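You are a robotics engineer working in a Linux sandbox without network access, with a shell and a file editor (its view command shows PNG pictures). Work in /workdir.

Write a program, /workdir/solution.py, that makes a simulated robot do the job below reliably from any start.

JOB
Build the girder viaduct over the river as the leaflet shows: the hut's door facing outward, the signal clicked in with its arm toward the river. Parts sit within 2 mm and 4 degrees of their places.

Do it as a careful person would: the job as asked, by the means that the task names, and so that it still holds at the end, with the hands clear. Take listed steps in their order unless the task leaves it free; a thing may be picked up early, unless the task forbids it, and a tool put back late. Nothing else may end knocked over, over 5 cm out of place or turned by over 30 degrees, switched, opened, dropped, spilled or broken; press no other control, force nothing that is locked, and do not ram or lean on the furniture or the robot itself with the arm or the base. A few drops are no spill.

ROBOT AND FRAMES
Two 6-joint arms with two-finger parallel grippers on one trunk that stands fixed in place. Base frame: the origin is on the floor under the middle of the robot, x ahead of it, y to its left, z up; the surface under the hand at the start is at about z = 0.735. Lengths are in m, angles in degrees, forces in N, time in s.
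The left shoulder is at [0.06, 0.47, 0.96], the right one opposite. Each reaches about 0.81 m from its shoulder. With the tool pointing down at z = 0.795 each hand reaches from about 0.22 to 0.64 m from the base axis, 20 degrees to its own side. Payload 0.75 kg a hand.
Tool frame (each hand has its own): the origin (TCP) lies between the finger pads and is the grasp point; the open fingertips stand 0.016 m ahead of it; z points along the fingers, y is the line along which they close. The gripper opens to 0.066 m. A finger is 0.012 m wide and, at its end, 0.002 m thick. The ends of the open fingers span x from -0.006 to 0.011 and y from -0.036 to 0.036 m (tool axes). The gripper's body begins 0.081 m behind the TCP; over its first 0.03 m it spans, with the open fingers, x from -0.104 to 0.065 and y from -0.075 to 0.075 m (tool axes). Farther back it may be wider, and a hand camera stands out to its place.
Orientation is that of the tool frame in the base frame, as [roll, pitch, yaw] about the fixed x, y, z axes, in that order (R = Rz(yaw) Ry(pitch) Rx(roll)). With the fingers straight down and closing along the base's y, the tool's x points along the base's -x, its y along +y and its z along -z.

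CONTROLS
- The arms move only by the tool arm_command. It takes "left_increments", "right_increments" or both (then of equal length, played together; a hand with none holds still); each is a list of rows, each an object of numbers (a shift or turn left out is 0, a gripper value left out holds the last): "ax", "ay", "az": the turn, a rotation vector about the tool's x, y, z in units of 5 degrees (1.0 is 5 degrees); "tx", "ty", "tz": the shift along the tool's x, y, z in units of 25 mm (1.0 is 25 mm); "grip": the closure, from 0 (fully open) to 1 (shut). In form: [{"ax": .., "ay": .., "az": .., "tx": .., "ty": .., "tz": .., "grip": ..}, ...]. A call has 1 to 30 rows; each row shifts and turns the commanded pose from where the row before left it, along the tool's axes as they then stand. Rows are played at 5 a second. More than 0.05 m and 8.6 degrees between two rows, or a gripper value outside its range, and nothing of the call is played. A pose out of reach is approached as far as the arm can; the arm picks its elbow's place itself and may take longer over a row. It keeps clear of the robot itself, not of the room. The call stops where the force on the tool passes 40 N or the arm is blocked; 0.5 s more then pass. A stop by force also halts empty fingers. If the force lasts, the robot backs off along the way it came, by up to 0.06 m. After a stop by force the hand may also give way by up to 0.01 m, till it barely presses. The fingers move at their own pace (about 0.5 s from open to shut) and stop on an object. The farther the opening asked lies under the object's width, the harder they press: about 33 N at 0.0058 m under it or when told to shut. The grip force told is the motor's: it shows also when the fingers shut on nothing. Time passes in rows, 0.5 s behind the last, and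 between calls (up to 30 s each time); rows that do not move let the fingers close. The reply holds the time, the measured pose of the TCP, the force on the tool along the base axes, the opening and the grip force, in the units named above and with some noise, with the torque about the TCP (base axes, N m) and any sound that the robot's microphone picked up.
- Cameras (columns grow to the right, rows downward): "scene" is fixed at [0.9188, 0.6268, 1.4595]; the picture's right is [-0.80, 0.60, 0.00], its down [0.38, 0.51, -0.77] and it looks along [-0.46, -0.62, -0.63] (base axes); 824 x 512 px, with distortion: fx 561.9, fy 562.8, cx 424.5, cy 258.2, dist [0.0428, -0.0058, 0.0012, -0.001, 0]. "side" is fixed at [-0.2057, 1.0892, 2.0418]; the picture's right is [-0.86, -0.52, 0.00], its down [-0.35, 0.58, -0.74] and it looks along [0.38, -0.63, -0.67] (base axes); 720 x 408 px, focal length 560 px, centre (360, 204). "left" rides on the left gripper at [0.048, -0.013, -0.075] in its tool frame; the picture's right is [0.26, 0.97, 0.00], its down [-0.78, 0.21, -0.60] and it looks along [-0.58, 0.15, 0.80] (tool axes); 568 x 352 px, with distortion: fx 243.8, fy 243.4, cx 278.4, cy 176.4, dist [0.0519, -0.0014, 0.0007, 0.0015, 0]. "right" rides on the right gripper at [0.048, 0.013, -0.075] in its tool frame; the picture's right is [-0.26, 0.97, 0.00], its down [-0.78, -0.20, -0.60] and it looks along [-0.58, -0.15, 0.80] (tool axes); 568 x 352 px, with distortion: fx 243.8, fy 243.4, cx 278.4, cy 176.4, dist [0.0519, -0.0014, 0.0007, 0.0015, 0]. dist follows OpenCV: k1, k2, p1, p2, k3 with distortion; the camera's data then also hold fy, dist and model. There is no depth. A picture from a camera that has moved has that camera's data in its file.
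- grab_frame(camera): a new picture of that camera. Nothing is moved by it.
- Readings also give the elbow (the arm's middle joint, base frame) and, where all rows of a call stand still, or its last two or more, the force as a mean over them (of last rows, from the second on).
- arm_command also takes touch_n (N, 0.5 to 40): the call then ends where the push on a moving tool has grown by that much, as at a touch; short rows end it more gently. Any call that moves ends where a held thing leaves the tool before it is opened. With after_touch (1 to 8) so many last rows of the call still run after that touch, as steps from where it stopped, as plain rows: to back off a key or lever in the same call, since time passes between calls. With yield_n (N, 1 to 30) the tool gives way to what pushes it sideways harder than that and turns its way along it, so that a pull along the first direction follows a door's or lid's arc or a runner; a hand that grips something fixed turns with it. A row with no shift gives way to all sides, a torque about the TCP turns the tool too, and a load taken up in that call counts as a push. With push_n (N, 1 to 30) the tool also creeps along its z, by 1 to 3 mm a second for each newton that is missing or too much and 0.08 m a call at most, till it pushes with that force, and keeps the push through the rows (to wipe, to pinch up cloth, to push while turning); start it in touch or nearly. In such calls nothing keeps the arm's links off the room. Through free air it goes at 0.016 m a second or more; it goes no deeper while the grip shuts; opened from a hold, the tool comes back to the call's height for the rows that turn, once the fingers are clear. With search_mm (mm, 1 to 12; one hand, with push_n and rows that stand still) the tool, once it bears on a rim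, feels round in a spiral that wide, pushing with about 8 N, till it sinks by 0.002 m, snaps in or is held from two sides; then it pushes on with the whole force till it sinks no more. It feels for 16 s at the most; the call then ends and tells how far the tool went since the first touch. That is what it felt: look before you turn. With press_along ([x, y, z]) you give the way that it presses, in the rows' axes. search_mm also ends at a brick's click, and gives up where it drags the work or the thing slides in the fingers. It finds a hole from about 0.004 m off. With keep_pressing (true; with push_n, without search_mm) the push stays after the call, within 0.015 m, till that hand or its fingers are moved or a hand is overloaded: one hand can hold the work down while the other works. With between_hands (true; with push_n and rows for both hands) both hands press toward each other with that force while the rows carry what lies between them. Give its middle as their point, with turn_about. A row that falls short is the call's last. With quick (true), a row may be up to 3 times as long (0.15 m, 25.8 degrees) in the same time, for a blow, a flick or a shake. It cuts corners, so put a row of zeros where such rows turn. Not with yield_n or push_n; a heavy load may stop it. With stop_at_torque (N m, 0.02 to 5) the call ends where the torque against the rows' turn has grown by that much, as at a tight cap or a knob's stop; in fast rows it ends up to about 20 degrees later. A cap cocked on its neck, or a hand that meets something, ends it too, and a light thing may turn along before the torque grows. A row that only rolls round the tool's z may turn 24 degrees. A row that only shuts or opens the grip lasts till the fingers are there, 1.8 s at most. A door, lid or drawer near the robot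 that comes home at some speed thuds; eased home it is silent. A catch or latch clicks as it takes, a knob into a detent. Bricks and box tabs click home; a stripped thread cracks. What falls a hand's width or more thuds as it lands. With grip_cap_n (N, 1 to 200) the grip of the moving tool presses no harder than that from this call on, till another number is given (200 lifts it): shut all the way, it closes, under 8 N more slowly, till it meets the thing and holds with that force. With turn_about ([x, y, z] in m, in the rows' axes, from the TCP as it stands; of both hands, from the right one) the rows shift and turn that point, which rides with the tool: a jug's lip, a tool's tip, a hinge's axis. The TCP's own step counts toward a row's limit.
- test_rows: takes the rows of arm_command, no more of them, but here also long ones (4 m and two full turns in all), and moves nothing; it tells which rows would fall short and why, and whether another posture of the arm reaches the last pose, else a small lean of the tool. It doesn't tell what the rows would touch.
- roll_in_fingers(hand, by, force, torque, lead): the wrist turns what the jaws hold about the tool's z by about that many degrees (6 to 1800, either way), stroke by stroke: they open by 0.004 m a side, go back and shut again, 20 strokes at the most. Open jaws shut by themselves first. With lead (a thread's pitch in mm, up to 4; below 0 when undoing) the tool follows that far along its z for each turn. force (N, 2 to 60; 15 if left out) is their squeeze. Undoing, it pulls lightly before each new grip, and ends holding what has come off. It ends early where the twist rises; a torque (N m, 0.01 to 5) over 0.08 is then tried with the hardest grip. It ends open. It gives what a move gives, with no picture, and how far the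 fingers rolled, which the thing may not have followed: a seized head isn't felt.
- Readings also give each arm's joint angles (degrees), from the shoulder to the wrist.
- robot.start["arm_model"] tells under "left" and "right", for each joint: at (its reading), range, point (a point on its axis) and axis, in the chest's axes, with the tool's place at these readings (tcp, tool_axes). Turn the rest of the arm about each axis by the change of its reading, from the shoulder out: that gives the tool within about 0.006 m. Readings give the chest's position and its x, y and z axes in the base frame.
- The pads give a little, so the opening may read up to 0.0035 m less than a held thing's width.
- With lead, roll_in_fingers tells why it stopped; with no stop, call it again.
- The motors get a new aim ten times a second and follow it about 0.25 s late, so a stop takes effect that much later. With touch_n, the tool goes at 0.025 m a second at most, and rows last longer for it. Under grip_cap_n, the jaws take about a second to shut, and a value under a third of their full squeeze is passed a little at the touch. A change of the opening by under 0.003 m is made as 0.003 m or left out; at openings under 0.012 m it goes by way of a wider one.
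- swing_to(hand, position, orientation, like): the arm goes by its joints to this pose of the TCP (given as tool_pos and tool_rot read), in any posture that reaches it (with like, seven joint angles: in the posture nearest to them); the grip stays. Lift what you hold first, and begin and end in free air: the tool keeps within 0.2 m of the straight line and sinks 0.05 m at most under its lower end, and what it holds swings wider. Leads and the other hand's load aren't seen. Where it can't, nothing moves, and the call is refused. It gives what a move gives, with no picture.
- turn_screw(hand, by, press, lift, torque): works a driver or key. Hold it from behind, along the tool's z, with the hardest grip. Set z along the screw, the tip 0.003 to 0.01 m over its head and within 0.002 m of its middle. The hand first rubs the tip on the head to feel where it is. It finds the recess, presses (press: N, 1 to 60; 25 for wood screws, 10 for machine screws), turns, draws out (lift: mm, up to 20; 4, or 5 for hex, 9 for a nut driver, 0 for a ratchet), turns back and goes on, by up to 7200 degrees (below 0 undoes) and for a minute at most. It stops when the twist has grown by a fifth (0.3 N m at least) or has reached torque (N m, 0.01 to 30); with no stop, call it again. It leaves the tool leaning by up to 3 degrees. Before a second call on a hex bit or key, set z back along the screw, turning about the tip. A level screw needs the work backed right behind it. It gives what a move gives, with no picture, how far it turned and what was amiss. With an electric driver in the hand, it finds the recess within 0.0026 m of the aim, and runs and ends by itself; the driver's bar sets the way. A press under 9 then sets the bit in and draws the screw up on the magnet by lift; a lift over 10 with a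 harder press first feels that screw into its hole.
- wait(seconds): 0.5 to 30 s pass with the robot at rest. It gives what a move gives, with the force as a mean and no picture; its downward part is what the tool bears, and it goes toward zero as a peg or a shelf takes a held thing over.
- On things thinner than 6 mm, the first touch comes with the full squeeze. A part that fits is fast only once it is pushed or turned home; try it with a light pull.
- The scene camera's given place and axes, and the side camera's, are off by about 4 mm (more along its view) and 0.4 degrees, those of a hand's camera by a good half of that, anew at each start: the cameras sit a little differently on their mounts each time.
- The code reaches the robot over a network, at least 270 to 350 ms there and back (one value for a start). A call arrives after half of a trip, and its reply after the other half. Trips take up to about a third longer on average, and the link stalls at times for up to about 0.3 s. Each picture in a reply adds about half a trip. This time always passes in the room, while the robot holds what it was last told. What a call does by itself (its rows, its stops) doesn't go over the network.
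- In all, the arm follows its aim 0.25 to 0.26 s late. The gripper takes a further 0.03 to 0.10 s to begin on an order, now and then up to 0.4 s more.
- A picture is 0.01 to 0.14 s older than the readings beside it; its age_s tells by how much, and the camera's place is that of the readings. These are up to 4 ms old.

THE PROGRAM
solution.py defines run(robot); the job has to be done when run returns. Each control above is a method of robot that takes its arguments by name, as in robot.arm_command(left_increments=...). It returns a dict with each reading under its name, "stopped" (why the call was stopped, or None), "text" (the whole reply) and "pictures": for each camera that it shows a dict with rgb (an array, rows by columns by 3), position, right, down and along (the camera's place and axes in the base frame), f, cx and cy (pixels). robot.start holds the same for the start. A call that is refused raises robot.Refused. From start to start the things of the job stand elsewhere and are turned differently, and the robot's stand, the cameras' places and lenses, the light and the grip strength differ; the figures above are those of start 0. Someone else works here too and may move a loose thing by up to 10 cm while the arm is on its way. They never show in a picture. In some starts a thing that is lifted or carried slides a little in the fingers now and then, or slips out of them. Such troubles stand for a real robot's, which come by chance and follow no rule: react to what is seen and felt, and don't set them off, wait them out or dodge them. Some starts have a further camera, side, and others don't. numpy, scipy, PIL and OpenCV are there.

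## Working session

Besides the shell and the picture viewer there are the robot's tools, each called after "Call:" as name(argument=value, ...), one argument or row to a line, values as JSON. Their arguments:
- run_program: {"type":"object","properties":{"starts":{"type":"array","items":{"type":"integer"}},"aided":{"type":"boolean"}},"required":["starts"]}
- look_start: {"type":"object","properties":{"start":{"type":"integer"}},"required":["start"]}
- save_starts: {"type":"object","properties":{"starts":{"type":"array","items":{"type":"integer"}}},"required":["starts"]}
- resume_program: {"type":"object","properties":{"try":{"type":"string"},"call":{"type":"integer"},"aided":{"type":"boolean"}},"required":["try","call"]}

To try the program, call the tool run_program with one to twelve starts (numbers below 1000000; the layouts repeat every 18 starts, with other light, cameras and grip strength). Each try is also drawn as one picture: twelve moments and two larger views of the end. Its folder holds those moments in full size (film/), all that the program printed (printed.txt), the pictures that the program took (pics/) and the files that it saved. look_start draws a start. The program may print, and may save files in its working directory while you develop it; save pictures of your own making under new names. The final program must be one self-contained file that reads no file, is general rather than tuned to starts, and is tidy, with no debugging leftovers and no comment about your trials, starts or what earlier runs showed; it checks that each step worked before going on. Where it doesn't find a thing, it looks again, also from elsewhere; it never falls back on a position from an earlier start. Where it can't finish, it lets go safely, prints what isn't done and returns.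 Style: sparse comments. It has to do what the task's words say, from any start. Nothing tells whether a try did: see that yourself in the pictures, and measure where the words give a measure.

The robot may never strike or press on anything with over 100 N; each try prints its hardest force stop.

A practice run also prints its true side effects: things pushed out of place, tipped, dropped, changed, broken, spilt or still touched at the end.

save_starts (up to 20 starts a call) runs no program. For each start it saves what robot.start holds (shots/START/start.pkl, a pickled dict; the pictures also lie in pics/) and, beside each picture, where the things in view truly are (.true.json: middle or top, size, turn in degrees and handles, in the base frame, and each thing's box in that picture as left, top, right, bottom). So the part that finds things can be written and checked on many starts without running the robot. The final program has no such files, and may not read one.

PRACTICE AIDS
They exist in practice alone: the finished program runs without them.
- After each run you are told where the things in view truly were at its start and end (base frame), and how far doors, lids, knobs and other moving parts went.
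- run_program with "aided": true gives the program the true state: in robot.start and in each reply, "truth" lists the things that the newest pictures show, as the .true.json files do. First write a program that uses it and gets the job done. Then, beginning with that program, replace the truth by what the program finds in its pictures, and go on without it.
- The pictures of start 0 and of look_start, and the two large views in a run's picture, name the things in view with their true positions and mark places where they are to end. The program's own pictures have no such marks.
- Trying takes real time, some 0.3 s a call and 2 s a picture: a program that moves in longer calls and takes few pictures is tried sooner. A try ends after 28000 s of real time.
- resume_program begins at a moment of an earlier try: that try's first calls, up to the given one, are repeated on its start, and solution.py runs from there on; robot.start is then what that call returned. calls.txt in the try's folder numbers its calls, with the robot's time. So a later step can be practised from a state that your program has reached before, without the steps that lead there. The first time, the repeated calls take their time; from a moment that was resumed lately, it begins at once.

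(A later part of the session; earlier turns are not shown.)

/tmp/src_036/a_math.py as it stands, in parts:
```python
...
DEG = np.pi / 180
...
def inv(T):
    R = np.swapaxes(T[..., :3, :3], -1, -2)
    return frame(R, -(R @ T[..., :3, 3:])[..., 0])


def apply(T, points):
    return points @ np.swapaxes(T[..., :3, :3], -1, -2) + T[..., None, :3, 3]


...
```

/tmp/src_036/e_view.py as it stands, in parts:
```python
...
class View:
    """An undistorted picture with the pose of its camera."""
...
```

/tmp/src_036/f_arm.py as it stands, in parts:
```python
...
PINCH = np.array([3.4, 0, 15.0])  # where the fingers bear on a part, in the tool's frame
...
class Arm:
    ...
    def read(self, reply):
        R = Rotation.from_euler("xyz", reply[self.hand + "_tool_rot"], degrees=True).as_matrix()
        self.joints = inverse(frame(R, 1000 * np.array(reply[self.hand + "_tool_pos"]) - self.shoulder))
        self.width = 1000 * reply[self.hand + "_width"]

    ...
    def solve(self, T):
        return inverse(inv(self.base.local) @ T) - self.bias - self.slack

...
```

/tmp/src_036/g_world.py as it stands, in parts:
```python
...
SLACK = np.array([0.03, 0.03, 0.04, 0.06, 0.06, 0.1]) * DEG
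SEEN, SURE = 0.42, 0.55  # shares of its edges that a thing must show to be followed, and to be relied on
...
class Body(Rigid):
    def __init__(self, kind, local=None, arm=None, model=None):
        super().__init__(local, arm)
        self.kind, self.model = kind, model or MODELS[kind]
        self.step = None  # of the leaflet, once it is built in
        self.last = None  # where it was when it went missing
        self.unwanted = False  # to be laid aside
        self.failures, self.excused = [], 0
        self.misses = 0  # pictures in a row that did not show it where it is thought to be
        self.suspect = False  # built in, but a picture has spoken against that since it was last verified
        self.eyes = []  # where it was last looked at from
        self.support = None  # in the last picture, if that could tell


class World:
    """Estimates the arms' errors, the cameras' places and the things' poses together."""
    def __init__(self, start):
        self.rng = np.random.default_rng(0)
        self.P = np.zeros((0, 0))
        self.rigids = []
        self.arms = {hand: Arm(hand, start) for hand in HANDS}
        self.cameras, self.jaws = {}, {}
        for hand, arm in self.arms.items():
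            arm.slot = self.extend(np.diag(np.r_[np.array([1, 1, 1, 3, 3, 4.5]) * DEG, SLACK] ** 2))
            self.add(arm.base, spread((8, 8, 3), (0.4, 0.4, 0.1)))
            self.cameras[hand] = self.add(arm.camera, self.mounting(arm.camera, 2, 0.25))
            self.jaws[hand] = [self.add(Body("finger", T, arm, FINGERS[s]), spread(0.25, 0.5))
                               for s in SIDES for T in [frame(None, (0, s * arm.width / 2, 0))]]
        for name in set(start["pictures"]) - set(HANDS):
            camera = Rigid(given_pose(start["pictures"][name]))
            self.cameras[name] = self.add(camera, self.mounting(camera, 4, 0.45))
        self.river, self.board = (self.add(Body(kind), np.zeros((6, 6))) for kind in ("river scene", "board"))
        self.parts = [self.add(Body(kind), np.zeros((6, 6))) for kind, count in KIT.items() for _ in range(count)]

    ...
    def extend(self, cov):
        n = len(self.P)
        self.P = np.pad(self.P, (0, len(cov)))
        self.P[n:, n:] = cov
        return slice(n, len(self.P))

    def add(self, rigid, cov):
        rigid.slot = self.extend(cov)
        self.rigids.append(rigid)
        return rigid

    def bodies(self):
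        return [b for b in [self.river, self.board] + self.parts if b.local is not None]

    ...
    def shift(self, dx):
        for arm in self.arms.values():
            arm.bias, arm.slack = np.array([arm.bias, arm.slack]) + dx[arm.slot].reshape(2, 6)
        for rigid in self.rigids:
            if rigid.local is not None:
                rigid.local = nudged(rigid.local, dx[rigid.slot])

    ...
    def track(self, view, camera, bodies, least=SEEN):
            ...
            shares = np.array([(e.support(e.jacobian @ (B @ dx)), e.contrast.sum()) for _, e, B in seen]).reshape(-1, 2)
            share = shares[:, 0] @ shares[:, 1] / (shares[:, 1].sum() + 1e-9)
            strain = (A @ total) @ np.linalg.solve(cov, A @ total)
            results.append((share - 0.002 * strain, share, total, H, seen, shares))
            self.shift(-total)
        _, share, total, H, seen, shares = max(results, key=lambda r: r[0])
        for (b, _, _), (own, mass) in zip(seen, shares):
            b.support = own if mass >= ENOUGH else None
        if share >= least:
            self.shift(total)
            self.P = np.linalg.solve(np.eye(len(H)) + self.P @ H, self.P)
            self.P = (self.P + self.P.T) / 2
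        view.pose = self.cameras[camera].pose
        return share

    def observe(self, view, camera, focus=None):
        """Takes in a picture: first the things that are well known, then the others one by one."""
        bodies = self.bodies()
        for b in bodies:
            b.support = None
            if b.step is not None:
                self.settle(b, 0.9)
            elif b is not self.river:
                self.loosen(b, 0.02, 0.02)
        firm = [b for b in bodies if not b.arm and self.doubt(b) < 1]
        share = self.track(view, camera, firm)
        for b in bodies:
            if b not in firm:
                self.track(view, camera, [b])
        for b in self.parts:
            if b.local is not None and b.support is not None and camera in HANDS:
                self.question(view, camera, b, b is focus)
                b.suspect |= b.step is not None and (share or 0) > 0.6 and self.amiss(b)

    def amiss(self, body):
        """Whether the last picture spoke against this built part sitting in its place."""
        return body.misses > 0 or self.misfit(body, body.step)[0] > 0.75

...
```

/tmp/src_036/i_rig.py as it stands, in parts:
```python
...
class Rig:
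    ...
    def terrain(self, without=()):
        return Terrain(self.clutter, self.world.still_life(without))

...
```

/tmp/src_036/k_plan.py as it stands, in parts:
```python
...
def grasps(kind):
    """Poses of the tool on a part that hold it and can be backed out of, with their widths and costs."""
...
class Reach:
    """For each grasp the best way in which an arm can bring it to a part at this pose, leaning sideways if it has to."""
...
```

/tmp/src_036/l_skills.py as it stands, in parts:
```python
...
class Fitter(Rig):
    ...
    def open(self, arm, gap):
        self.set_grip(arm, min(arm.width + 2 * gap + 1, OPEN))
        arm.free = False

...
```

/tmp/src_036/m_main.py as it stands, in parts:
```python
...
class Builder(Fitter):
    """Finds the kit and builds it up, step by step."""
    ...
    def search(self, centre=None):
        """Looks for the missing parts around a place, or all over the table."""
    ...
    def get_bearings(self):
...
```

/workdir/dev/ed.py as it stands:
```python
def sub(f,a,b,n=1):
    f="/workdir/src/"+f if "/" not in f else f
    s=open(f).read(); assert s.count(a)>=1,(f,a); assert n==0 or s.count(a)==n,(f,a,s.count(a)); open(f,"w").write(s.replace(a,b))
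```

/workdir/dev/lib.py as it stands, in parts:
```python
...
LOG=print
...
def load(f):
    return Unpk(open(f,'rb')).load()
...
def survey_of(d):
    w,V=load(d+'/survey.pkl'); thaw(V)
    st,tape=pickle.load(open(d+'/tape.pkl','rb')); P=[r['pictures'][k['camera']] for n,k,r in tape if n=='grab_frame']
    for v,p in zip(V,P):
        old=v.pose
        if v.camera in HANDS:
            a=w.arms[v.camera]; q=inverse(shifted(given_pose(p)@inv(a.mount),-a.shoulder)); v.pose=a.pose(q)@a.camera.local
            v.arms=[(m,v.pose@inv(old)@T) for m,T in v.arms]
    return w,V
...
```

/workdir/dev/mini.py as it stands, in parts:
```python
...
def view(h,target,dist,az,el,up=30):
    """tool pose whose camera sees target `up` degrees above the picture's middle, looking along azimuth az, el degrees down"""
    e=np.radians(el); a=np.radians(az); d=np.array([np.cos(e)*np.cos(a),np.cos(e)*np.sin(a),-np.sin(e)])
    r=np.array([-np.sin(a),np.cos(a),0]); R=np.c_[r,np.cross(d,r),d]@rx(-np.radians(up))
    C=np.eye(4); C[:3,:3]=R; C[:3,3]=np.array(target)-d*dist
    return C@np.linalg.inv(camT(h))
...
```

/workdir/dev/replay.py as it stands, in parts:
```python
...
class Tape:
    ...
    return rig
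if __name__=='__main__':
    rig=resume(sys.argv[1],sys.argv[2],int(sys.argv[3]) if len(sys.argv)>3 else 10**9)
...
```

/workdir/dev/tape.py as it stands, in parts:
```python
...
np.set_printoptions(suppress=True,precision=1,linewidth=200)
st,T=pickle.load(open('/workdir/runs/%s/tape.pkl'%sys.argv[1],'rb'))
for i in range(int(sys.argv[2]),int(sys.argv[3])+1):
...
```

Call:
run_program(
  starts=[57,62,64,67,68,69,70,71,74],
)

```text
start 57: the program ran to its end; ended at 1699 s after 774 calls; force stops 0; side effects: none; picture: runs/036_start57/film.png
truly, at the start (base frame, m): tall pier middle [0.329, 0.278, 0.78], turned 91.0 degrees; low pier middle [0.57, 0.278, 0.772], turned -45.0 degrees; abutment middle [0.629, -0.258, 0.78], turned -151.0 degrees; abutment middle [0.533, -0.299, 0.78], turned -111.0 degrees; long girder middle [0.345, 0.05, 0.757], turned -90.0 degrees; short girder middle [0.308, 0.187, 0.757], turned -116.0 degrees; short girder middle [0.345, -0.09, 0.757], turned -90.0 degrees; long girder middle [0.596, 0.174, 0.757], turned 90.0 degrees; short girder middle [0.363, 0.315, 0.757], turned -176.0 degrees; short girder middle [0.393, -0.09, 0.757], turned -90.0 degrees; long track deck middle [0.438, 0.466, 0.746], turned 161.0 degrees; short track deck middle [0.39, -0.211, 0.75], turned -153.0 degrees; short track deck middle [0.361, -0.321, 0.75], turned 14.0 degrees; brick hut middle [0.304, 0.109, 0.765], turned 0.0 degrees; semaphore signal middle [0.44, 0.298, 0.798], turned -90.0 degrees; river scene middle [0.505, 0.05, 0.766], turned -90.0 degrees
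truly, at the end (base frame, m): tall pier middle [0.504, 0.111, 0.784], turned -90.0 degrees; low pier middle [0.504, -0.013, 0.792], turned -90.0 degrees; abutment middle [0.504, -0.109, 0.81], turned -90.0 degrees; abutment middle [0.505, 0.207, 0.81], turned 90.0 degrees; long girder middle [0.518, 0.049, 0.827], turned -90.0 degrees; short girder middle [0.49, 0.156, 0.827], turned 90.0 degrees; short girder middle [0.49, -0.059, 0.827], turned 90.0 degrees; long girder middle [0.49, 0.049, 0.827], turned 90.0 degrees; short girder middle [0.518, 0.156, 0.827], turned -90.0 degrees; short girder middle [0.518, -0.058, 0.827], turned 90.0 degrees; long track deck middle [0.504, 0.049, 0.84], turned -90.0 degrees; short track deck middle [0.504, -0.058, 0.84], turned -89.0 degrees; short track deck middle [0.504, 0.156, 0.84], turned -90.0 degrees; brick hut middle [0.457, 0.208, 0.795], turned -90.0 degrees; semaphore signal middle [0.457, -0.101, 0.828], turned -90.0 degrees; green club t-shirt middle [0.433, -0.48, 0.765], its own corners (two of the hem, then the upper outer ends) [[0.356, -0.459, 0.737], [0.422, -0.509, 0.74], [0.421, -0.566, 0.736], [0.378, -0.391, 0.736]], the middle of its top edge [0.532, -0.505, 0.744], 18% lying open
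Trying again: the short girder has turned in the fingers
The viaduct is built.

start 62: the program ran to its end; ended at 1612 s after 718 calls; force stops 0; side effects: none; picture: runs/036_start62/film.png
truly, at the start (base frame, m): tall pier middle [0.475, 0.296, 0.78], turned -113.0 degrees; low pier middle [0.576, 0.294, 0.772], turned -16.0 degrees; abutment middle [0.585, -0.3, 0.78], turned -103.0 degrees; abutment middle [0.366, -0.407, 0.78], turned 82.0 degrees; long girder middle [0.295, -0.05, 0.757], turned -90.0 degrees; short girder middle [0.295, 0.09, 0.757], turned -90.0 degrees; short girder middle [0.295, -0.19, 0.757], turned -90.0 degrees; long girder middle [0.343, -0.05, 0.757], turned -90.0 degrees; short girder middle [0.348, 0.198, 0.757], turned -93.0 degrees; short girder middle [0.343, -0.19, 0.757], turned -90.0 degrees; long track deck middle [0.266, 0.294, 0.75], turned -91.0 degrees; short track deck middle [0.322, -0.297, 0.75], turned 83.0 degrees; short track deck middle [0.54, -0.412, 0.75], turned 81.0 degrees; brick hut middle [0.385, 0.308, 0.765], turned 132.0 degrees; semaphore signal middle [0.39, 0.198, 0.798], turned -90.0 degrees; river scene middle [0.455, -0.05, 0.766], turned -90.0 degrees
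truly, at the end (base frame, m): tall pier middle [0.455, 0.012, 0.784], turned 90.0 degrees; low pier middle [0.455, -0.112, 0.792], turned -90.0 degrees; abutment middle [0.454, -0.209, 0.81], turned -90.0 degrees; abutment middle [0.455, 0.108, 0.81], turned 90.0 degrees; long girder middle [0.469, -0.05, 0.827], turned 90.0 degrees; short girder middle [0.441, 0.057, 0.827], turned 90.0 degrees; short girder middle [0.44, -0.158, 0.827], turned -90.0 degrees; short girder middle [0.469, 0.057, 0.827], turned 90.0 degrees; short girder middle [0.468, -0.158, 0.827], turned 90.0 degrees; long track deck middle [0.455, -0.051, 0.84], turned 90.0 degrees; short track deck middle [0.455, 0.056, 0.84], turned -91.0 degrees; short track deck middle [0.455, -0.158, 0.84], turned 90.0 degrees; brick hut middle [0.408, 0.108, 0.795], turned -91.0 degrees; semaphore signal middle [0.407, -0.201, 0.828], turned -90.0 degrees; green club t-shirt middle [0.383, -0.58, 0.765], its own corners (two of the hem, then the upper outer ends) [[0.306, -0.559, 0.737], [0.372, -0.609, 0.74], [0.371, -0.666, 0.736], [0.328, -0.491, 0.736]], the middle of its top edge [0.482, -0.605, 0.744], 18% lying open
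The viaduct is built.

start 64: the program ran to its end; ended at 1645 s after 723 calls; force stops 0; side effects: none; picture: runs/036_start64/film.png
truly, at the start (base frame, m): tall pier middle [0.661, 0.246, 0.78], turned 79.0 degrees; low pier middle [0.581, 0.415, 0.748], turned 148.0 degrees; abutment middle [0.585, -0.24, 0.78], turned 90.0 degrees; abutment middle [0.375, -0.36, 0.78], turned -104.0 degrees; long girder middle [0.395, 0.0, 0.757], turned -90.0 degrees; short girder middle [0.395, 0.14, 0.757], turned -90.0 degrees; short girder middle [0.396, -0.214, 0.757], turned 148.0 degrees; long girder middle [0.443, 0.0, 0.757], turned -90.0 degrees; short girder middle [0.572, 0.257, 0.757], turned -89.0 degrees; short girder middle [0.343, -0.124, 0.748], turned 90.0 degrees; long track deck middle [0.425, 0.295, 0.75], turned -96.0 degrees; short track deck middle [0.482, -0.372, 0.75], turned -172.0 degrees; short track deck middle [0.606, -0.349, 0.75], turned -41.0 degrees; brick hut middle [0.498, 0.369, 0.765], turned 33.0 degrees; semaphore signal middle [0.49, 0.248, 0.798], turned -90.0 degrees; green club t-shirt middle [0.483, -0.53, 0.765], its own corners (two of the hem, then the upper outer ends) [[0.406, -0.509, 0.737], [0.472, -0.559, 0.74], [0.471, -0.616, 0.736], [0.428, -0.441, 0.736]], the middle of its top edge [0.582, -0.555, 0.744], 18% lying open
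truly, at the end (base frame, m): tall pier middle [0.555, 0.062, 0.784], turned 90.0 degrees; low pier middle [0.555, -0.062, 0.792], turned -90.0 degrees; abutment middle [0.555, -0.158, 0.81], turned -90.0 degrees; abutment middle [0.555, 0.158, 0.81], turned 90.0 degrees; long girder middle [0.569, 0.0, 0.827], turned -90.0 degrees; short girder middle [0.541, 0.107, 0.827], turned 90.0 degrees; short girder middle [0.569, -0.107, 0.827], turned -90.0 degrees; long girder middle [0.541, 0.0, 0.827], turned -90.0 degrees; short girder middle [0.569, 0.107, 0.827], turned -90.0 degrees; short girder middle [0.541, -0.107, 0.827], turned 90.0 degrees; long track deck middle [0.555, -0.001, 0.84], turned 90.0 degrees; short track deck middle [0.555, -0.108, 0.84], turned 90.0 degrees; short track deck middle [0.555, 0.107, 0.84], turned 90.0 degrees; brick hut middle [0.508, 0.158, 0.795], turned -90.0 degrees; semaphore signal middle [0.508, -0.151, 0.828], turned -90.0 degrees; green club t-shirt middle [0.483, -0.53, 0.765], its own corners (two of the hem, then the upper outer ends) [[0.406, -0.509, 0.737], [0.472, -0.559, 0.74], [0.471, -0.616, 0.736], [0.428, -0.441, 0.736]], the middle of its top edge [0.582, -0.555, 0.744], 18% lying open
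The viaduct is built.

start 67: the program ran to its end; ended at 1657 s after 762 calls; force stops 0; side effects: none; picture: runs/036_start67/film.png
truly, at the start (base frame, m): tall pier middle [0.45, 0.381, 0.78], turned -179.0 degrees; low pier middle [0.518, 0.374, 0.772], turned 61.0 degrees; abutment middle [0.535, -0.19, 0.78], turned 90.0 degrees; abutment middle [0.614, -0.324, 0.78], turned 166.0 degrees; long girder middle [0.345, 0.05, 0.757], turned -90.0 degrees; short girder middle [0.447, 0.476, 0.748], turned -53.0 degrees; short girder middle [0.345, -0.09, 0.757], turned -90.0 degrees; long girder middle [0.415, 0.063, 0.757], turned 99.0 degrees; short girder middle [0.311, 0.208, 0.757], turned 119.0 degrees; short girder middle [0.393, -0.09, 0.757], turned -90.0 degrees; long track deck middle [0.355, 0.33, 0.75], turned -90.0 degrees; short track deck middle [0.522, -0.301, 0.75], turned 174.0 degrees; short track deck middle [0.386, -0.236, 0.75], turned 133.0 degrees; brick hut middle [0.595, 0.333, 0.765], turned -89.0 degrees; semaphore signal middle [0.44, 0.298, 0.798], turned -90.0 degrees; river scene middle [0.505, 0.05, 0.766], turned -90.0 degrees
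truly, at the end (base frame, m): tall pier middle [0.505, 0.112, 0.784], turned 90.0 degrees; low pier middle [0.504, -0.012, 0.792], turned 90.0 degrees; abutment middle [0.505, 0.208, 0.81], turned 90.0 degrees; abutment middle [0.504, -0.109, 0.81], turned -90.0 degrees; long girder middle [0.519, 0.05, 0.827], turned -90.0 degrees; short girder middle [0.519, 0.157, 0.827], turned -90.0 degrees; short girder middle [0.49, -0.057, 0.827], turned 90.0 degrees; long girder middle [0.491, 0.05, 0.827], turned 90.0 degrees; short girder middle [0.491, 0.157, 0.827], turned 90.0 degrees; short girder middle [0.518, -0.058, 0.827], turned 90.0 degrees; long track deck middle [0.504, 0.05, 0.84], turned -90.0 degrees; short track deck middle [0.504, -0.057, 0.84], turned 89.0 degrees; short track deck middle [0.505, 0.157, 0.84], turned -90.0 degrees; brick hut middle [0.458, 0.208, 0.795], turned -90.0 degrees; semaphore signal middle [0.458, -0.101, 0.828], turned -90.0 degrees; green club t-shirt middle [0.433, -0.48, 0.765], its own corners (two of the hem, then the upper outer ends) [[0.356, -0.459, 0.737], [0.422, -0.509, 0.74], [0.421, -0.566, 0.736], [0.378, -0.391, 0.736]], the middle of its top edge [0.532, -0.505, 0.744], 18% lying open
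The viaduct is built.

start 68: the program ran to its end; ended at 1557 s after 706 calls; force stops 0; side effects: none; picture: runs/036_start68/film.png
truly, at the start (base frame, m): tall pier middle [0.385, 0.393, 0.78], turned -59.0 degrees; low pier middle [0.648, 0.442, 0.772], turned -171.0 degrees; abutment middle [0.585, -0.09, 0.78], turned 90.0 degrees; abutment middle [0.49, -0.187, 0.78], turned -83.0 degrees; long girder middle [0.363, 0.22, 0.757], turned 80.0 degrees; short girder middle [0.488, 0.528, 0.757], turned -81.0 degrees; short girder middle [0.374, 0.015, 0.757], turned -92.0 degrees; long girder middle [0.636, 0.289, 0.757], turned 92.0 degrees; short girder middle [0.443, 0.29, 0.757], turned -90.0 degrees; short girder middle [0.443, 0.01, 0.757], turned -90.0 degrees; long track deck middle [0.374, 0.51, 0.75], turned 75.0 degrees; short track deck middle [0.397, -0.187, 0.75], turned 139.0 degrees; short track deck middle [0.656, -0.177, 0.75], turned 77.0 degrees; brick hut middle [0.625, 0.506, 0.765], turned -161.0 degrees; semaphore signal middle [0.49, 0.398, 0.798], turned -90.0 degrees; river scene middle [0.555, 0.15, 0.766], turned -90.0 degrees
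truly, at the end (base frame, m): tall pier middle [0.555, 0.212, 0.784], turned 90.0 degrees; low pier middle [0.555, 0.088, 0.792], turned -90.0 degrees; abutment middle [0.555, -0.008, 0.81], turned -90.0 degrees; abutment middle [0.555, 0.308, 0.81], turned 90.0 degrees; long girder middle [0.569, 0.15, 0.827], turned -90.0 degrees; short girder middle [0.569, 0.258, 0.827], turned -90.0 degrees; short girder middle [0.54, 0.043, 0.827], turned -90.0 degrees; long girder middle [0.541, 0.15, 0.827], turned -90.0 degrees; short girder middle [0.541, 0.258, 0.827], turned -90.0 degrees; short girder middle [0.568, 0.043, 0.827], turned -90.0 degrees; long track deck middle [0.554, 0.15, 0.84], turned 90.0 degrees; short track deck middle [0.555, 0.258, 0.84], turned -90.0 degrees; short track deck middle [0.554, 0.043, 0.84], turned 90.0 degrees; brick hut middle [0.508, 0.308, 0.795], turned -90.0 degrees; semaphore signal middle [0.508, 0.0, 0.828], turned -90.0 degrees; green club t-shirt middle [0.483, -0.38, 0.765], its own corners (two of the hem, then the upper outer ends) [[0.406, -0.359, 0.737], [0.472, -0.409, 0.74], [0.471, -0.466, 0.736], [0.428, -0.291, 0.736]], the middle of its top edge [0.582, -0.405, 0.744], 18% lying open
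Trying again: the long girder is not where it was
The viaduct is built.

start 69: the program ran to its end; ended at 1350 s after 461 calls; force stops 0; side effects: none; picture: runs/036_start69/film.png
truly, at the start (base frame, m): tall pier middle [0.481, 0.389, 0.748], turned 125.0 degrees; low pier middle [0.395, 0.383, 0.763], turned 169.0 degrees; abutment middle [0.568, -0.28, 0.78], turned 54.0 degrees; abutment middle [0.477, -0.296, 0.78], turned 115.0 degrees; long girder middle [0.595, -0.048, 0.757], turned -96.0 degrees; short girder middle [0.605, 0.238, 0.757], turned 77.0 degrees; short girder middle [0.421, -0.178, 0.757], turned 91.0 degrees; long girder middle [0.393, -0.05, 0.757], turned -90.0 degrees; short girder middle [0.444, 0.292, 0.757], turned 172.0 degrees; short girder middle [0.618, -0.395, 0.757], turned 17.0 degrees; long track deck middle [0.347, 0.179, 0.75], turned -178.0 degrees; short track deck middle [0.35, -0.325, 0.75], turned -90.0 degrees; short track deck middle [0.441, -0.403, 0.75], turned -134.0 degrees; brick hut middle [0.543, 0.186, 0.765], turned -84.0 degrees; semaphore signal middle [0.44, 0.198, 0.798], turned -90.0 degrees; green club t-shirt middle [0.433, -0.58, 0.765], its own corners (two of the hem, then the upper outer ends) [[0.356, -0.559, 0.737], [0.422, -0.609, 0.74], [0.421, -0.666, 0.736], [0.378, -0.491, 0.736]], the middle of its top edge [0.532, -0.605, 0.744], 18% lying open
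truly, at the end (base frame, m): tall pier middle [0.505, 0.012, 0.784], turned -90.0 degrees; low pier middle [0.505, -0.112, 0.792], turned 90.0 degrees; abutment middle [0.505, -0.208, 0.81], turned -90.0 degrees; abutment middle [0.505, 0.108, 0.81], turned 90.0 degrees; long girder middle [0.595, -0.048, 0.757], turned -96.0 degrees; short girder middle [0.605, 0.238, 0.757], turned 77.0 degrees; short girder middle [0.421, -0.178, 0.757], turned 91.0 degrees; long girder middle [0.52, -0.05, 0.827], turned -90.0 degrees; short girder middle [0.444, 0.292, 0.757], turned 172.0 degrees; short girder middle [0.618, -0.395, 0.757], turned 17.0 degrees; long track deck middle [0.347, 0.179, 0.75], turned -178.0 degrees; short track deck middle [0.35, -0.325, 0.75], turned -90.0 degrees; short track deck middle [0.441, -0.403, 0.75], turned -134.0 degrees; brick hut middle [0.543, 0.186, 0.765], turned -84.0 degrees; semaphore signal middle [0.44, 0.198, 0.798], turned -90.0 degrees; green club t-shirt middle [0.433, -0.58, 0.765], its own corners (two of the hem, then the upper outer ends) [[0.356, -0.559, 0.737], [0.422, -0.609, 0.74], [0.421, -0.666, 0.736], [0.378, -0.491, 0.736]], the middle of its top edge [0.532, -0.605, 0.744], 18% lying open
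Trying again: there is no way to move the long girder
Trying again: there is no way to move the long girder
Trying again: there is no way to move the long girder
Trying again: there is no way to move the long girder
Trying again: there is no way to move the long girder
Trying again: there is no way to move the long girder
Trying again: there is no way to move the long girder
Trying again: there is no way to move the long girder
Trying again: there is no way to move the long girder
Trying again: there is no way to move the long girder
Not built in: long girder, short girder, short girder, short girder, short girder, long deck, short deck, short deck, hut, signal

start 70: the program ran to its end; ended at 2849 s after 956 calls; force stops 0; side effects: none; picture: runs/036_start70/film.png
truly, at the start (base frame, m): tall pier middle [0.506, 0.201, 0.78], turned 157.0 degrees; low pier middle [0.617, 0.249, 0.772], turned -107.0 degrees; abutment middle [0.517, -0.281, 0.78], turned 66.0 degrees; abutment middle [0.373, -0.429, 0.78], turned 160.0 degrees; long girder middle [0.345, -0.05, 0.757], turned -90.0 degrees; short girder middle [0.382, 0.181, 0.757], turned 145.0 degrees; short girder middle [0.346, -0.27, 0.757], turned 19.0 degrees; long girder middle [0.393, -0.05, 0.757], turned -90.0 degrees; short girder middle [0.393, 0.09, 0.757], turned -90.0 degrees; short girder middle [0.31, -0.149, 0.757], turned -90.0 degrees; long track deck middle [0.528, 0.335, 0.749], turned 175.0 degrees; short track deck middle [0.574, -0.427, 0.75], turned -169.0 degrees; short track deck middle [0.354, -0.332, 0.75], turned -6.0 degrees; brick hut middle [0.36, 0.297, 0.765], turned -64.0 degrees; semaphore signal middle [0.44, 0.198, 0.798], turned -90.0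 degrees; green club t-shirt middle [0.433, -0.58, 0.765], its own corners (two of the hem, then the upper outer ends) [[0.356, -0.559, 0.737], [0.422, -0.609, 0.74], [0.421, -0.666, 0.736], [0.378, -0.491, 0.736]], the middle of its top edge [0.532, -0.605, 0.744], 18% lying open
truly, at the end (base frame, m): tall pier middle [0.387, 0.285, 0.78], turned 154.0 degrees; low pier middle [0.505, -0.112, 0.792], turned 90.0 degrees; abutment middle [0.517, -0.281, 0.78], turned 66.0 degrees; abutment middle [0.373, -0.429, 0.78], turned 160.0 degrees; long girder middle [0.345, -0.05, 0.757], turned -90.0 degrees; short girder middle [0.382, 0.181, 0.757], turned 145.0 degrees; short girder middle [0.346, -0.27, 0.757], turned 19.0 degrees; long girder middle [0.393, -0.05, 0.757], turned -90.0 degrees; short girder middle [0.393, 0.09, 0.757], turned -90.0 degrees; short girder middle [0.31, -0.149, 0.757], turned -90.0 degrees; long track deck middle [0.528, 0.335, 0.749], turned 176.0 degrees; short track deck middle [0.574, -0.427, 0.75], turned -169.0 degrees; short track deck middle [0.354, -0.332, 0.75], turned -6.0 degrees; brick hut middle [0.361, 0.305, 0.765], turned -65.0 degrees; semaphore signal middle [0.487, 0.198, 0.753], turned -90.0 degrees; green club t-shirt middle [0.433, -0.58, 0.765], its own corners (two of the hem, then the upper outer ends) [[0.356, -0.559, 0.737], [0.422, -0.609, 0.74], [0.421, -0.666, 0.736], [0.378, -0.491, 0.736]], the middle of its top edge [0.532, -0.605, 0.744], 18% lying open
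Trying again: the tall pier has moved
Trying again: no low pier is in sight
Trying again: the tall pier has moved
Trying again: no low pier is in sight
Trying again: the tall pier has moved
Trying again: the tall pier does not sit right
Trying again: the tall pier has moved
Trying again: the tall pier has moved
Trying again: the low pier has moved
Trying again: the low pier is not where it was
Trying again: the tall pier has moved
Trying again: the tall pier has moved
Not built in: tall pier, abutment, abutment, long girder, long girder, short girder, short girder, short girder, short girder, long deck, short deck, short deck, hut, signal

start 71: the program ran to its end; ended at 1833 s after 848 calls; force stops 0; side effects: none; picture: runs/036_start71/film.png
truly, at the start (base frame, m): tall pier middle [0.518, 0.38, 0.78], turned -115.0 degrees; low pier middle [0.476, 0.477, 0.748], turned -100.0 degrees; abutment middle [0.676, -0.231, 0.78], turned 110.0 degrees; abutment middle [0.59, -0.313, 0.78], turned -62.0 degrees; long girder middle [0.395, 0.05, 0.757], turned -90.0 degrees; short girder middle [0.358, 0.347, 0.757], turned -84.0 degrees; short girder middle [0.395, -0.09, 0.757], turned -90.0 degrees; long girder middle [0.557, 0.331, 0.757], turned 0.0 degrees; short girder middle [0.414, 0.275, 0.757], turned 45.0 degrees; short girder middle [0.355, -0.087, 0.757], turned 75.0 degrees; long track deck middle [0.604, 0.455, 0.747], turned 72.0 degrees; short track deck middle [0.38, -0.221, 0.75], turned -79.0 degrees; short track deck middle [0.485, -0.225, 0.75], turned -90.0 degrees; brick hut middle [0.592, 0.269, 0.765], turned 49.0 degrees; semaphore signal middle [0.49, 0.298, 0.798], turned -90.0 degrees; river scene middle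 [0.555, 0.05, 0.766], turned -90.0 degrees
truly, at the end (base frame, m): tall pier middle [0.555, 0.112, 0.784], turned 90.0 degrees; low pier middle [0.554, -0.013, 0.792], turned -90.0 degrees; abutment middle [0.554, -0.109, 0.81], turned -90.0 degrees; abutment middle [0.555, 0.208, 0.81], turned 90.0 degrees; long girder middle [0.568, 0.05, 0.827], turned -90.0 degrees; short girder middle [0.569, 0.156, 0.827], turned -90.0 degrees; short girder middle [0.568, -0.057, 0.827], turned -90.0 degrees; long girder middle [0.54, 0.05, 0.827], turned 90.0 degrees; short girder middle [0.541, 0.157, 0.827], turned -90.0 degrees; short girder middle [0.54, -0.058, 0.827], turned -90.0 degrees; long track deck middle [0.554, 0.05, 0.84], turned -90.0 degrees; short track deck middle [0.554, 0.156, 0.84], turned 90.0 degrees; short track deck middle [0.554, -0.057, 0.84], turned -90.0 degrees; brick hut middle [0.508, 0.208, 0.795], turned -90.0 degrees; semaphore signal middle [0.507, -0.101, 0.828], turned -90.0 degrees; green club t-shirt middle [0.483, -0.48, 0.765], its own corners (two of the hem, then the upper outer ends) [[0.406, -0.459, 0.737], [0.472, -0.509, 0.74], [0.471, -0.566, 0.736], [0.428, -0.391, 0.736]], the middle of its top edge [0.582, -0.505, 0.744], 18% lying open
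The viaduct is built.

start 74: the program ran to its end; ended at 1549 s after 681 calls; force stops 0; side effects: none; picture: runs/036_start74/film.png
truly, at the start (base frame, m): tall pier middle [0.621, 0.412, 0.78], turned 108.0 degrees; low pier middle [0.674, 0.322, 0.772], turned 39.0 degrees; abutment middle [0.485, -0.172, 0.78], turned 89.0 degrees; abutment middle [0.618, -0.315, 0.78], turned 33.0 degrees; long girder middle [0.395, 0.05, 0.757], turned -90.0 degrees; short girder middle [0.472, 0.163, 0.757], turned -88.0 degrees; short girder middle [0.395, -0.09, 0.757], turned -90.0 degrees; long girder middle [0.351, 0.068, 0.757], turned 81.0 degrees; short girder middle [0.398, 0.357, 0.757], turned 11.0 degrees; short girder middle [0.443, -0.09, 0.757], turned -90.0 degrees; long track deck middle [0.48, 0.42, 0.75], turned -177.0 degrees; short track deck middle [0.4, -0.225, 0.75], turned -90.0 degrees; short track deck middle [0.518, -0.299, 0.75], turned -67.0 degrees; brick hut middle [0.369, 0.234, 0.765], turned 173.0 degrees; semaphore signal middle [0.49, 0.298, 0.798], turned -90.0 degrees; river scene middle [0.555, 0.05, 0.766], turned -90.0 degrees
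truly, at the end (base frame, m): tall pier middle [0.554, 0.112, 0.784], turned 90.0 degrees; low pier middle [0.555, -0.012, 0.792], turned 90.0 degrees; abutment middle [0.555, 0.208, 0.81], turned 90.0 degrees; abutment middle [0.554, -0.108, 0.81], turned -90.0 degrees; long girder middle [0.541, 0.05, 0.827], turned -90.0 degrees; short girder middle [0.54, 0.157, 0.827], turned 90.0 degrees; short girder middle [0.54, -0.057, 0.827], turned -90.0 degrees; long girder middle [0.569, 0.05, 0.827], turned 90.0 degrees; short girder middle [0.568, 0.157, 0.827], turned -90.0 degrees; short girder middle [0.568, -0.057, 0.827], turned -90.0 degrees; long track deck middle [0.555, 0.05, 0.84], turned -90.0 degrees; short track deck middle [0.554, 0.157, 0.84], turned 89.0 degrees; short track deck middle [0.554, -0.058, 0.84], turned 89.0 degrees; brick hut middle [0.508, 0.208, 0.795], turned -90.0 degrees; semaphore signal middle [0.507, -0.101, 0.828], turned -90.0 degrees; green club t-shirt middle [0.483, -0.48, 0.765], its own corners (two of the hem, then the upper outer ends) [[0.406, -0.459, 0.737], [0.472, -0.509, 0.74], [0.471, -0.566, 0.736], [0.428, -0.391, 0.736]], the middle of its top edge [0.582, -0.505, 0.744], 18% lying open
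The viaduct is built.
```

```bash
cd /workdir
grep -v "   side\|   top\|   route\|   lag" runs/036_start70/log.txt | awk '!/^ *[0-9]+ +[0-9]+ +[0-9]+ +(14.5|11.5|8.5|6|2.5) /' | cut -c1-5,17-190 | sed -n '15,62p'
```

```text
  55 look scene 0.65 
  55 search None 0.7 missing ['tall pier', 'low pier', 'abutment', 'long girder', 'long girder', 'short girder', 'short girder', 'short girder', 'long deck', 'hut', 'signal'] [('a
  55 search None 0.62 missing ['tall pier', 'low pier', 'abutment', 'long girder', 'long girder', 'short girder', 'short girder', 'hut', 'signal'] [('low pier', 0.58), ('short gir
  58 look left 0.57 [('short girder', 0.33), ('short girder', 0.41)]
  62 look left 0.35 
  67 look right 0.76 [('short deck', 0.27)]
  71 look right 0.77 [('short girder', 0.25)]
  74 look right 0.78 
  77 look right 0.74 
  82 look right 0.79 
  82 search None 0.56 missing ['low pier', 'hut', 'signal'] [('low pier', 0.49), ('signal', 0.53)]
  82 dumped s0
  82 PLAN [0] tall pier  l w28 c[0, 0, 65] > lean 0 tilt 30 lee 17 elb 57 gap 7 cost 0.4
  88    rethought tall pier None 0.56 0.78 -0.3 10.4 -4.6 2.0 2.1 0.7
  88    rethought short girder None 0.27 0.72 15.9 0.9 0.8 3.8 1.9 4.1
  88 look left 0.23 tall pier 0.78 moved -13.9 -1.8 -4.2 -1.1 0.3 7.9 [('short girder', 0.27)]
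  88 TROUBLE the tall pier has moved
  88 PLAN [0] tall pier  l w28 c[0, 0, 65] > lean 0 tilt 30 lee 16 elb 55 gap 7 cost 0.4
  92 look left 0 tall pier 0.77 moved 1.1 4.1 0.7 1.4 0.0 -1.5 
  97 shut 27.4 28.0 [ 0.1 -0.  -0.3] 36.0
 100 look left 0 tall pier 0.72 moved -0.7 -2.8 -0.7 2.3 0.5 -1.0 
 100 PLAN [0] tall pier  l w27 c[0, 1, 64] > lean 0 tilt 31 lee 14 elb 52 gap 7 cost 0.2
 103 look left 0.34 tall pier 0.72 moved -0.8 0.2 0.2 -0.1 -0.7 0.1 
 111 look left 0.35 tall pier 0.71 moved 0.8 0.2 -0.1 -0.2 0.6 0.1 
 111    proud 2.78 -0.3 0.5 2.5 -0.2 0.7 0.1
 111 IN tall pier after 1 trim [-0.1  0.1  0. ]
 115 look left 0.32 tall pier 0.74 moved 0.4 -0.5 -0.9 -1.0 -1.0 2.1 
 115    verified tall pier 1
 115    misfit -0.5 -0.4 -0.9 -1.0 1.0 2.1
 115 dumped s1
 119 look left 0.52 
 122    rethought long girder None 0.15 0.7 -14.6 -12.6 2.4 1.3 4.2 5.6
 122 look left 0.35 [('long girder', 0.15), ('long girder', 0.22)]
 125 look left 0.38 [('short girder', 0.38), ('short girder', 0.36), ('long deck', 0.35), ('short deck', 0.37)]
 129    rethought long deck None 0.34 0.73 -6.1 -7.4 5.7 7.8 -18.8 4.5
 129 look left 0.37 [('tall pier', 0.4), ('long girder', 0.4), ('short girder', 0.4), ('long deck', 0.34)]
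 132    rethought short girder None 0.32 0.65 12.3 -15.0 2.3 1.9 -0.2 8.3
 132 look left 0.32 [('long girder', 0.38), ('short girder', 0.33), ('short girder', 0.32), ('short deck', 0.4), ('short deck', 0.37)]
 135 look left 0.23 
 140    rethought short girder None 0.34 0.74 7.7 -17.2 10.2 1.6 1.4 4.9
 140 look left 0.46 [('abutment', 0.27), ('short girder', 0.34)]
 145 look right 0.51 
 148 look right 0 [('short girder', 0.19)]
 152 look right 0 
 155    rethought tall pier 0 0.27 0.73 -12.4 -12.9 0.8 1.1 -0.7 3.2
 155 look right 0.77 [('tall pier', 0.27)]
 159    rethought tall pier 0 0.45 0.8 -9.7 -10.9 4.7 1.2 -0.9 -5.7
 159 look right 0.75 
```

```bash
cd /workdir && grep "PLAN\|TROUBLE\|search" runs/036_start69/log.txt | cut -c1-5,17-170 | tail -22 | head -8; cat runs/036_start*/log.txt | grep "   route" | awk '{print $5,$6,$8}' | sort | uniq -c; cat runs/036_start*/log.txt | grep "   lag" | awk '{print int($6)}' | sort -n | uniq -c
```

```text
 301 TROUBLE there is no way to move the long girder
 321 search [596.5 -46.1 744.1] 0.7 missing [] []
 321 PLAN [5] long girder aside  cost inf
 321 TROUBLE there is no way to move the long girder
 342 search [596.2 -45.8 743.9] 0.7 missing [] []
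 342 PLAN [5] long girder aside  cost inf
 342 TROUBLE there is no way to move the long girder
 363 search [596.7 -46.1 744.3] 0.7 missing [] []
      1 [0, 0] False
      2 [1, 0] False
      1 [2, 0] False
      1 [2, 0] True
      2 [3, 0] False
      1 [3, 0] True
      1 [3, 3] False
      2 [3, 3] True
      3 3
```

```bash
cd /workdir && head -16 runs/036_start70/log.txt | cut -c1-5,17-120; ls runs/036_start70/o00* | head -14 | xargs -n1 basename | tr '\n' ' '; cat > /tmp/t2.py <<'E'
import sys
S=sys.argv[1]; sys.argv=['x']
exec(open('/workdir/dev/replay.py').read().replace("__name__=='__main__'","False"))
st,_=pickle.load(open(D+'runs/%s/tape.pkl'%S,'rb'))
t=Tape(S,0,int(os.environ.get('N',56))); t.start=st
b=Builder(t)
tr=World.track
def track(self,view,camera,bodies,least=SEEN):
    s=tr(self,view,camera,bodies,least)
    if self.river in bodies or bodies[0].kind=='finger':
        a=self.arms.get(camera)
        print(t.n,camera,[x.kind[:5] for x in bodies][:2],least,s and round(s,2),[x.support and round(x.support,2) for x in bodies][:2],a and np.round(a.bias/DEG,1),a and np.round(np.sqrt(np.diag(self.P)[a.slot][:6])/DEG,2))
    return s
World.track=track
try: b.get_bearings(); b.search()
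except End as e: print(e)
E
N=54 python /tmp/t2.py 036_start70 2>&1 | grep -v " inf " | cut -c1-170 | head -30
```

```text
   4 look left 0.38 
   7 look left 0.45 
  11 look left 0.4 
  14 look left 0.4 
  18 look left 0.34 
  21 look left 0.42 
  25 look left 0.34 
  30 look right 0.75 
  33 look right 0.41 
  36 look right 0.73 
  39 look right 0.77 
  43 look right 0.74 
  46 look right 0.75 
  51 look right 0.77 
  55 look scene 0.65 
  55 search None 0.7 missing ['tall pier', 'low pier', 'abutment', 'long girder', 'long girder', 'short girde
o0004.jpg o0007.jpg o0011.jpg o0014.jpg o0018.jpg o0021.jpg o0025.jpg o0030.jpg o0033.jpg o0036.jpg o0039.jpg o0043.jpg o0046.jpg o0051.jpg 0 left ['finge', 'finge'] 0.42 0.65 [np.float64(0.67), np.float64(0.64)] [ 0.  0.  0.  0.  0. -0.] [1.  1.  1.  3.  3.  4.5]
0 right ['finge', 'finge'] 0.42 0.61 [np.float64(0.62), np.float64(0.58)] [ 0. -0. -0.  0. -0.  0.] [1.  1.  1.  3.  3.  4.5]
0 side ['river'] 0.42 0.74 [np.float64(0.74)] None None
0 scene ['river', 'board'] 0.42 0.71 [np.float64(0.76), np.float64(0.69)] None None
0 right ['river', 'board'] 0.42 0.77 [np.float64(0.79), np.float64(0.75)] [-0.2 -0.1  0.  -0.5 -0.6  1.9] [0.81 0.68 0.78 0.45 0.56 0.86]
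0 left ['river', 'board'] 0.42 0.44 [None, np.float64(0.44)] [ 0.   0.5  0.3 -0.7 -1.  -0.9] [0.94 0.86 0.9  1.02 1.23 1.32]
0 side ['river', 'board'] 0.42 0.69 [np.float64(0.76), np.float64(0.66)] None None
4 left ['river', 'board'] 0.42 0.4 [np.float64(0.38), np.float64(0.41)] [ 0.   0.5  0.3 -0.7 -1.  -0.9] [0.94 0.86 0.9  1.02 1.23 1.32]
look left 0.3789704444488734 
7 left ['river', 'board'] 0.42 0.41 [np.float64(0.45), np.float64(0.4)] [ 0.   0.5  0.3 -0.7 -1.  -0.9] [0.94 0.86 0.9  1.02 1.23 1.32]
look left 0.4535800340069731 
11 left ['river', 'board'] 0.42 0.41 [np.float64(0.4), np.float64(0.43)] [ 0.   0.5  0.3 -0.7 -1.  -0.9] [0.94 0.86 0.9  1.02 1.23 1.32]
look left 0.3967861891225378 
14 left ['river', 'board'] 0.42 0.4 [np.float64(0.4), np.float64(0.41)] [ 0.   0.5  0.3 -0.7 -1.  -0.9] [0.94 0.86 0.9  1.02 1.23 1.32]
look left 0.3950699734617577 
18 left ['river', 'board'] 0.42 0.42 [np.float64(0.34), np.float64(0.43)] [ 0.   0.5  0.3 -0.7 -1.  -0.9] [0.94 0.86 0.9  1.02 1.23 1.32]
look left 0.339562918040814 
21 left ['river', 'board'] 0.42 0.4 [np.float64(0.42), np.float64(0.4)] [ 0.   0.5  0.3 -0.7 -1.  -0.9] [0.94 0.86 0.9  1.02 1.23 1.32]
look left 0.42233582607749054 
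25 left ['river', 'board'] 0.42 0.4 [np.float64(0.34), np.float64(0.42)] [ 0.   0.5  0.3 -0.7 -1.  -0.9] [0.94 0.86 0.9  1.02 1.23 1.32]
look left 0.3422248622810435 
30 right ['river', 'board'] 0.42 0.74 [np.float64(0.75), np.float64(0.73)] [-0.1  0.1 -0.2 -0.3 -0.5  1.9] [0.47 0.59 0.57 0.29 0.37 0.44]
look right 0.7497852163409827 
33 right ['river', 'board'] 0.42 0.62 [np.float64(0.41), np.float64(0.65)] [-0.  -0.   0.1 -0.2 -0.6  2. ] [0.27 0.43 0.33 0.23 0.28 0.25]
look right 0.409129812994909 
36 right ['river', 'board'] 0.42 0.7 [np.float64(0.73), np.float64(0.68)] [ 0.1 -0.1 -0.2 -0.3 -0.5  2.1] [0.24 0.2  0.15 0.08 0.15 0.22]
look right 0.7282149599401795 
39 right ['river', 'board'] 0.42 0.66 [np.float64(0.77), np.float64(0.63)] [ 0.1 -0.2 -0.2 -0.3 -0.6  2.2] [0.22 0.14 0.12 0.07 0.11 0.2 ]
look right 0.7702536978142245 
43 right ['river', 'board'] 0.42 0.69 [np.float64(0.74), np.float64(0.65)] [ 0.2 -0.2 -0.2 -0.3 -0.7  2.2] [0.22 0.12 0.11 0.06 0.09 0.2 ]
```

```bash
cd /workdir && cat > /tmp/edit4.py <<'E'
import sys
sys.path.insert(0,"dev")
from ed import sub
sub("g_world.py",'''        for hand, arm in self.arms.items():
            arm.slot = self.extend(np.diag(np.r_[np.array([1, 1, 1, 3, 3, 4.5]) * DEG, SLACK] ** 2))
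''','''        for hand, arm in self.arms.items():
            arm.slot = self.extend(np.diag(np.r_[np.array([1, 1, 1, 3, 3, 4.5]) * DEG, SLACK] ** 2))
''')
sub("g_world.py",'''        self.river, self.board = (self.add(''','''        self.prior = self.P.copy()
        self.river, self.board = (self.add(''')
sub("g_world.py",'''        if share >= least:
            self.shift(total)
''','''        if share >= max(least, SURE * (wander > 10)):  # a wide search always finds something
            self.shift(total)
''')
sub("g_world.py",'''        share = self.track(view, camera, firm)
        for b in bodies:
''','''        share = self.track(view, camera, firm)
        if self.river.support is not None and share < SURE:
            share = self.relearn(view, camera, firm, share)
        for b in bodies:
''')
sub("g_world.py",'''    def amiss(self, body):''','''    def relearn(self, view, camera, bodies, share):
        """Drops what was learnt of a camera and its arm if the picture then fits much better; gives the share that holds."""
        eye, kept = self.cameras[camera], (self.P.copy(), [b.support for b in bodies])
        for slot in [eye.slot] + ([eye.arm.slot, eye.arm.base.slot] if eye.arm else []):
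            self.P[slot], self.P[:, slot] = 0, 0
            self.P[slot, slot] = self.prior[slot, slot]
        learnt = np.zeros(len(self.P))
        if eye.arm:
            learnt[eye.arm.slot] = np.r_[eye.arm.bias, eye.arm.slack]
        self.shift(-learnt)
        least = max(share + 0.15, 0.62)
        anew = self.track(view, camera, bodies, least) or 0
        LOG("   relearn", camera, share, anew)  #dev
        if anew >= least:
            return anew
        self.shift(learnt)
        self.P, view.pose = kept[0], eye.pose
        for body, body.support in zip(bodies, kept[1]):
            pass
        return share

    def amiss(self, body):''')
sub("g_world.py",'''        for body, body.support in zip(bodies, kept[1]):
            pass
''','''        for body, support in zip(bodies, kept[1]):
            body.support = support
''')
E
python /tmp/edit4.py && cat > /tmp/t3.py <<'E'
import sys
sys.argv=['x']
exec(open('/workdir/dev/replay.py').read().replace("__name__=='__main__'","False"))
def feed(S,N,wrong):
    st,_=pickle.load(open(D+'runs/%s/tape.pkl'%S,'rb'))
    t=Tape(S,0,10**9); t.start=st; b=Builder(t); w=b.world
    b.get_bearings(); out=[]
    if wrong is not None:
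        a=w.arms['left']; a.bias=wrong*DEG; k=a.slot; w.P[k]*=0.05; w.P[:,k]*=0.05
    f=open(D+f'runs/{S}/tape.bin','rb')
    for n in range(N):
        name,k,r,_=pickle.load(f)
        if name=='grab_frame':
            w.observe(View(r['pictures'][k['camera']]),k['camera']); out.append(k['camera'][0]+'%.2f'%(w.river.support or 0))
        else: w.read(r)
    print(S,' '.join(out),np.round(w.arms['left'].bias/DEG,1),flush=True)
feed('036_start70',55,None)
feed('036_start70',55,np.array([0,.5,.3,-.7,-1,-.9]))
feed('036_start74',55,None)
feed('036_start74',55,np.array([1,-1,.3,-3,2,-3.]))
E
python /tmp/t3.py 2>&1 | cut -c1-200
```

```text
036_start70 l0.72 l0.29 l0.80 l0.77 l0.53 l0.70 l0.80 r0.75 r0.42 r0.73 r0.77 r0.75 r0.76 r0.78 s0.74 [-0.9  0.1 -0.1  3.5 -0.9  3.6]
   relearn left 0.4029481697408989 0.7596394033398686
036_start70 l0.72 l0.23 l0.80 l0.77 l0.53 l0.71 l0.80 r0.75 r0.42 r0.73 r0.77 r0.75 r0.76 r0.78 s0.73 [-1.   0.1 -0.1  3.6 -0.9  3.4]
036_start74 l0.67 l0.69 l0.69 l0.75 l0.73 l0.75 l0.80 r0.77 r0.72 r0.00 r0.76 r0.76 r0.80 r0.74 [ 0.5  0.2 -0.2 -1.6 -1.1 -1.1]
   relearn left 0.47302113591878714 0.622442674261949
   relearn left 0.42512390474184 0.6556257311965576
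036_start74 l0.42 l0.61 l0.66 l0.75 l0.74 l0.75 l0.78 r0.77 r0.73 r0.00 r0.75 r0.76 r0.80 r0.74 [ 1.4  0.3 -0.3 -1.7 -1.1 -1.8]
```

```bash
cd /workdir && cat > /tmp/t4.py <<'E'
import sys
sys.argv=['x']
exec(open('/workdir/dev/replay.py').read().replace("__name__=='__main__'","False"))
rig=load(D+'runs/036_start69/s5.pkl'); w=rig.world
body=[b for b in w.parts if b.kind=='long girder' and b.step is None][0]
print((inv(w.river.pose)@body.pose)[:3,3].round(),[np.round(a.bias/DEG,1) for a in w.arms.values()])
P,W,C=grasps(body.kind)
for name,wo in (('all',[]),('no girder',[4]),('no girder/abut',[4,2,3]),('nothing',[0,1,2,3,4])):
    ter=rig.terrain([body]+[b for b in w.parts if b.step in wo])
    for a in w.arms.values():
        r=Reach(a,body.kind,body.pose,P,W,ter,True); k=r.cost.argmin()
        T=r.tools[k]
        print(name,a.hand,np.isfinite(r.cost).sum(),r.cost[k].round(1),*([apply(P[k],PINCH[None])[0].round(),'z',T[:3,2].round(2),'elb',(a.solve(T)[2]/DEG).round()] if np.isfinite(r.cost[k]) else []))
E
python /tmp/t4.py
```

```text
[-2. 90. -0.] [array([ 0.5, -0.3,  0.1, -1.3,  1.4, -0.3]), array([-0.3,  0.4, -0.2,  1.1, -1.7,  2.5])]
all left 0 inf
all right 0 inf
no girder left 0 inf
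no girder right 0 inf
no girder/abut left 0 inf
no girder/abut right 1 12.5 [-36.   0.  11.] z [ 0.13  0.49 -0.86] elb 42.0
nothing left 0 inf
nothing right 16 11.1 [ 0.  0. 11.] z [ 0.32  0.46 -0.83] elb 48.0
```

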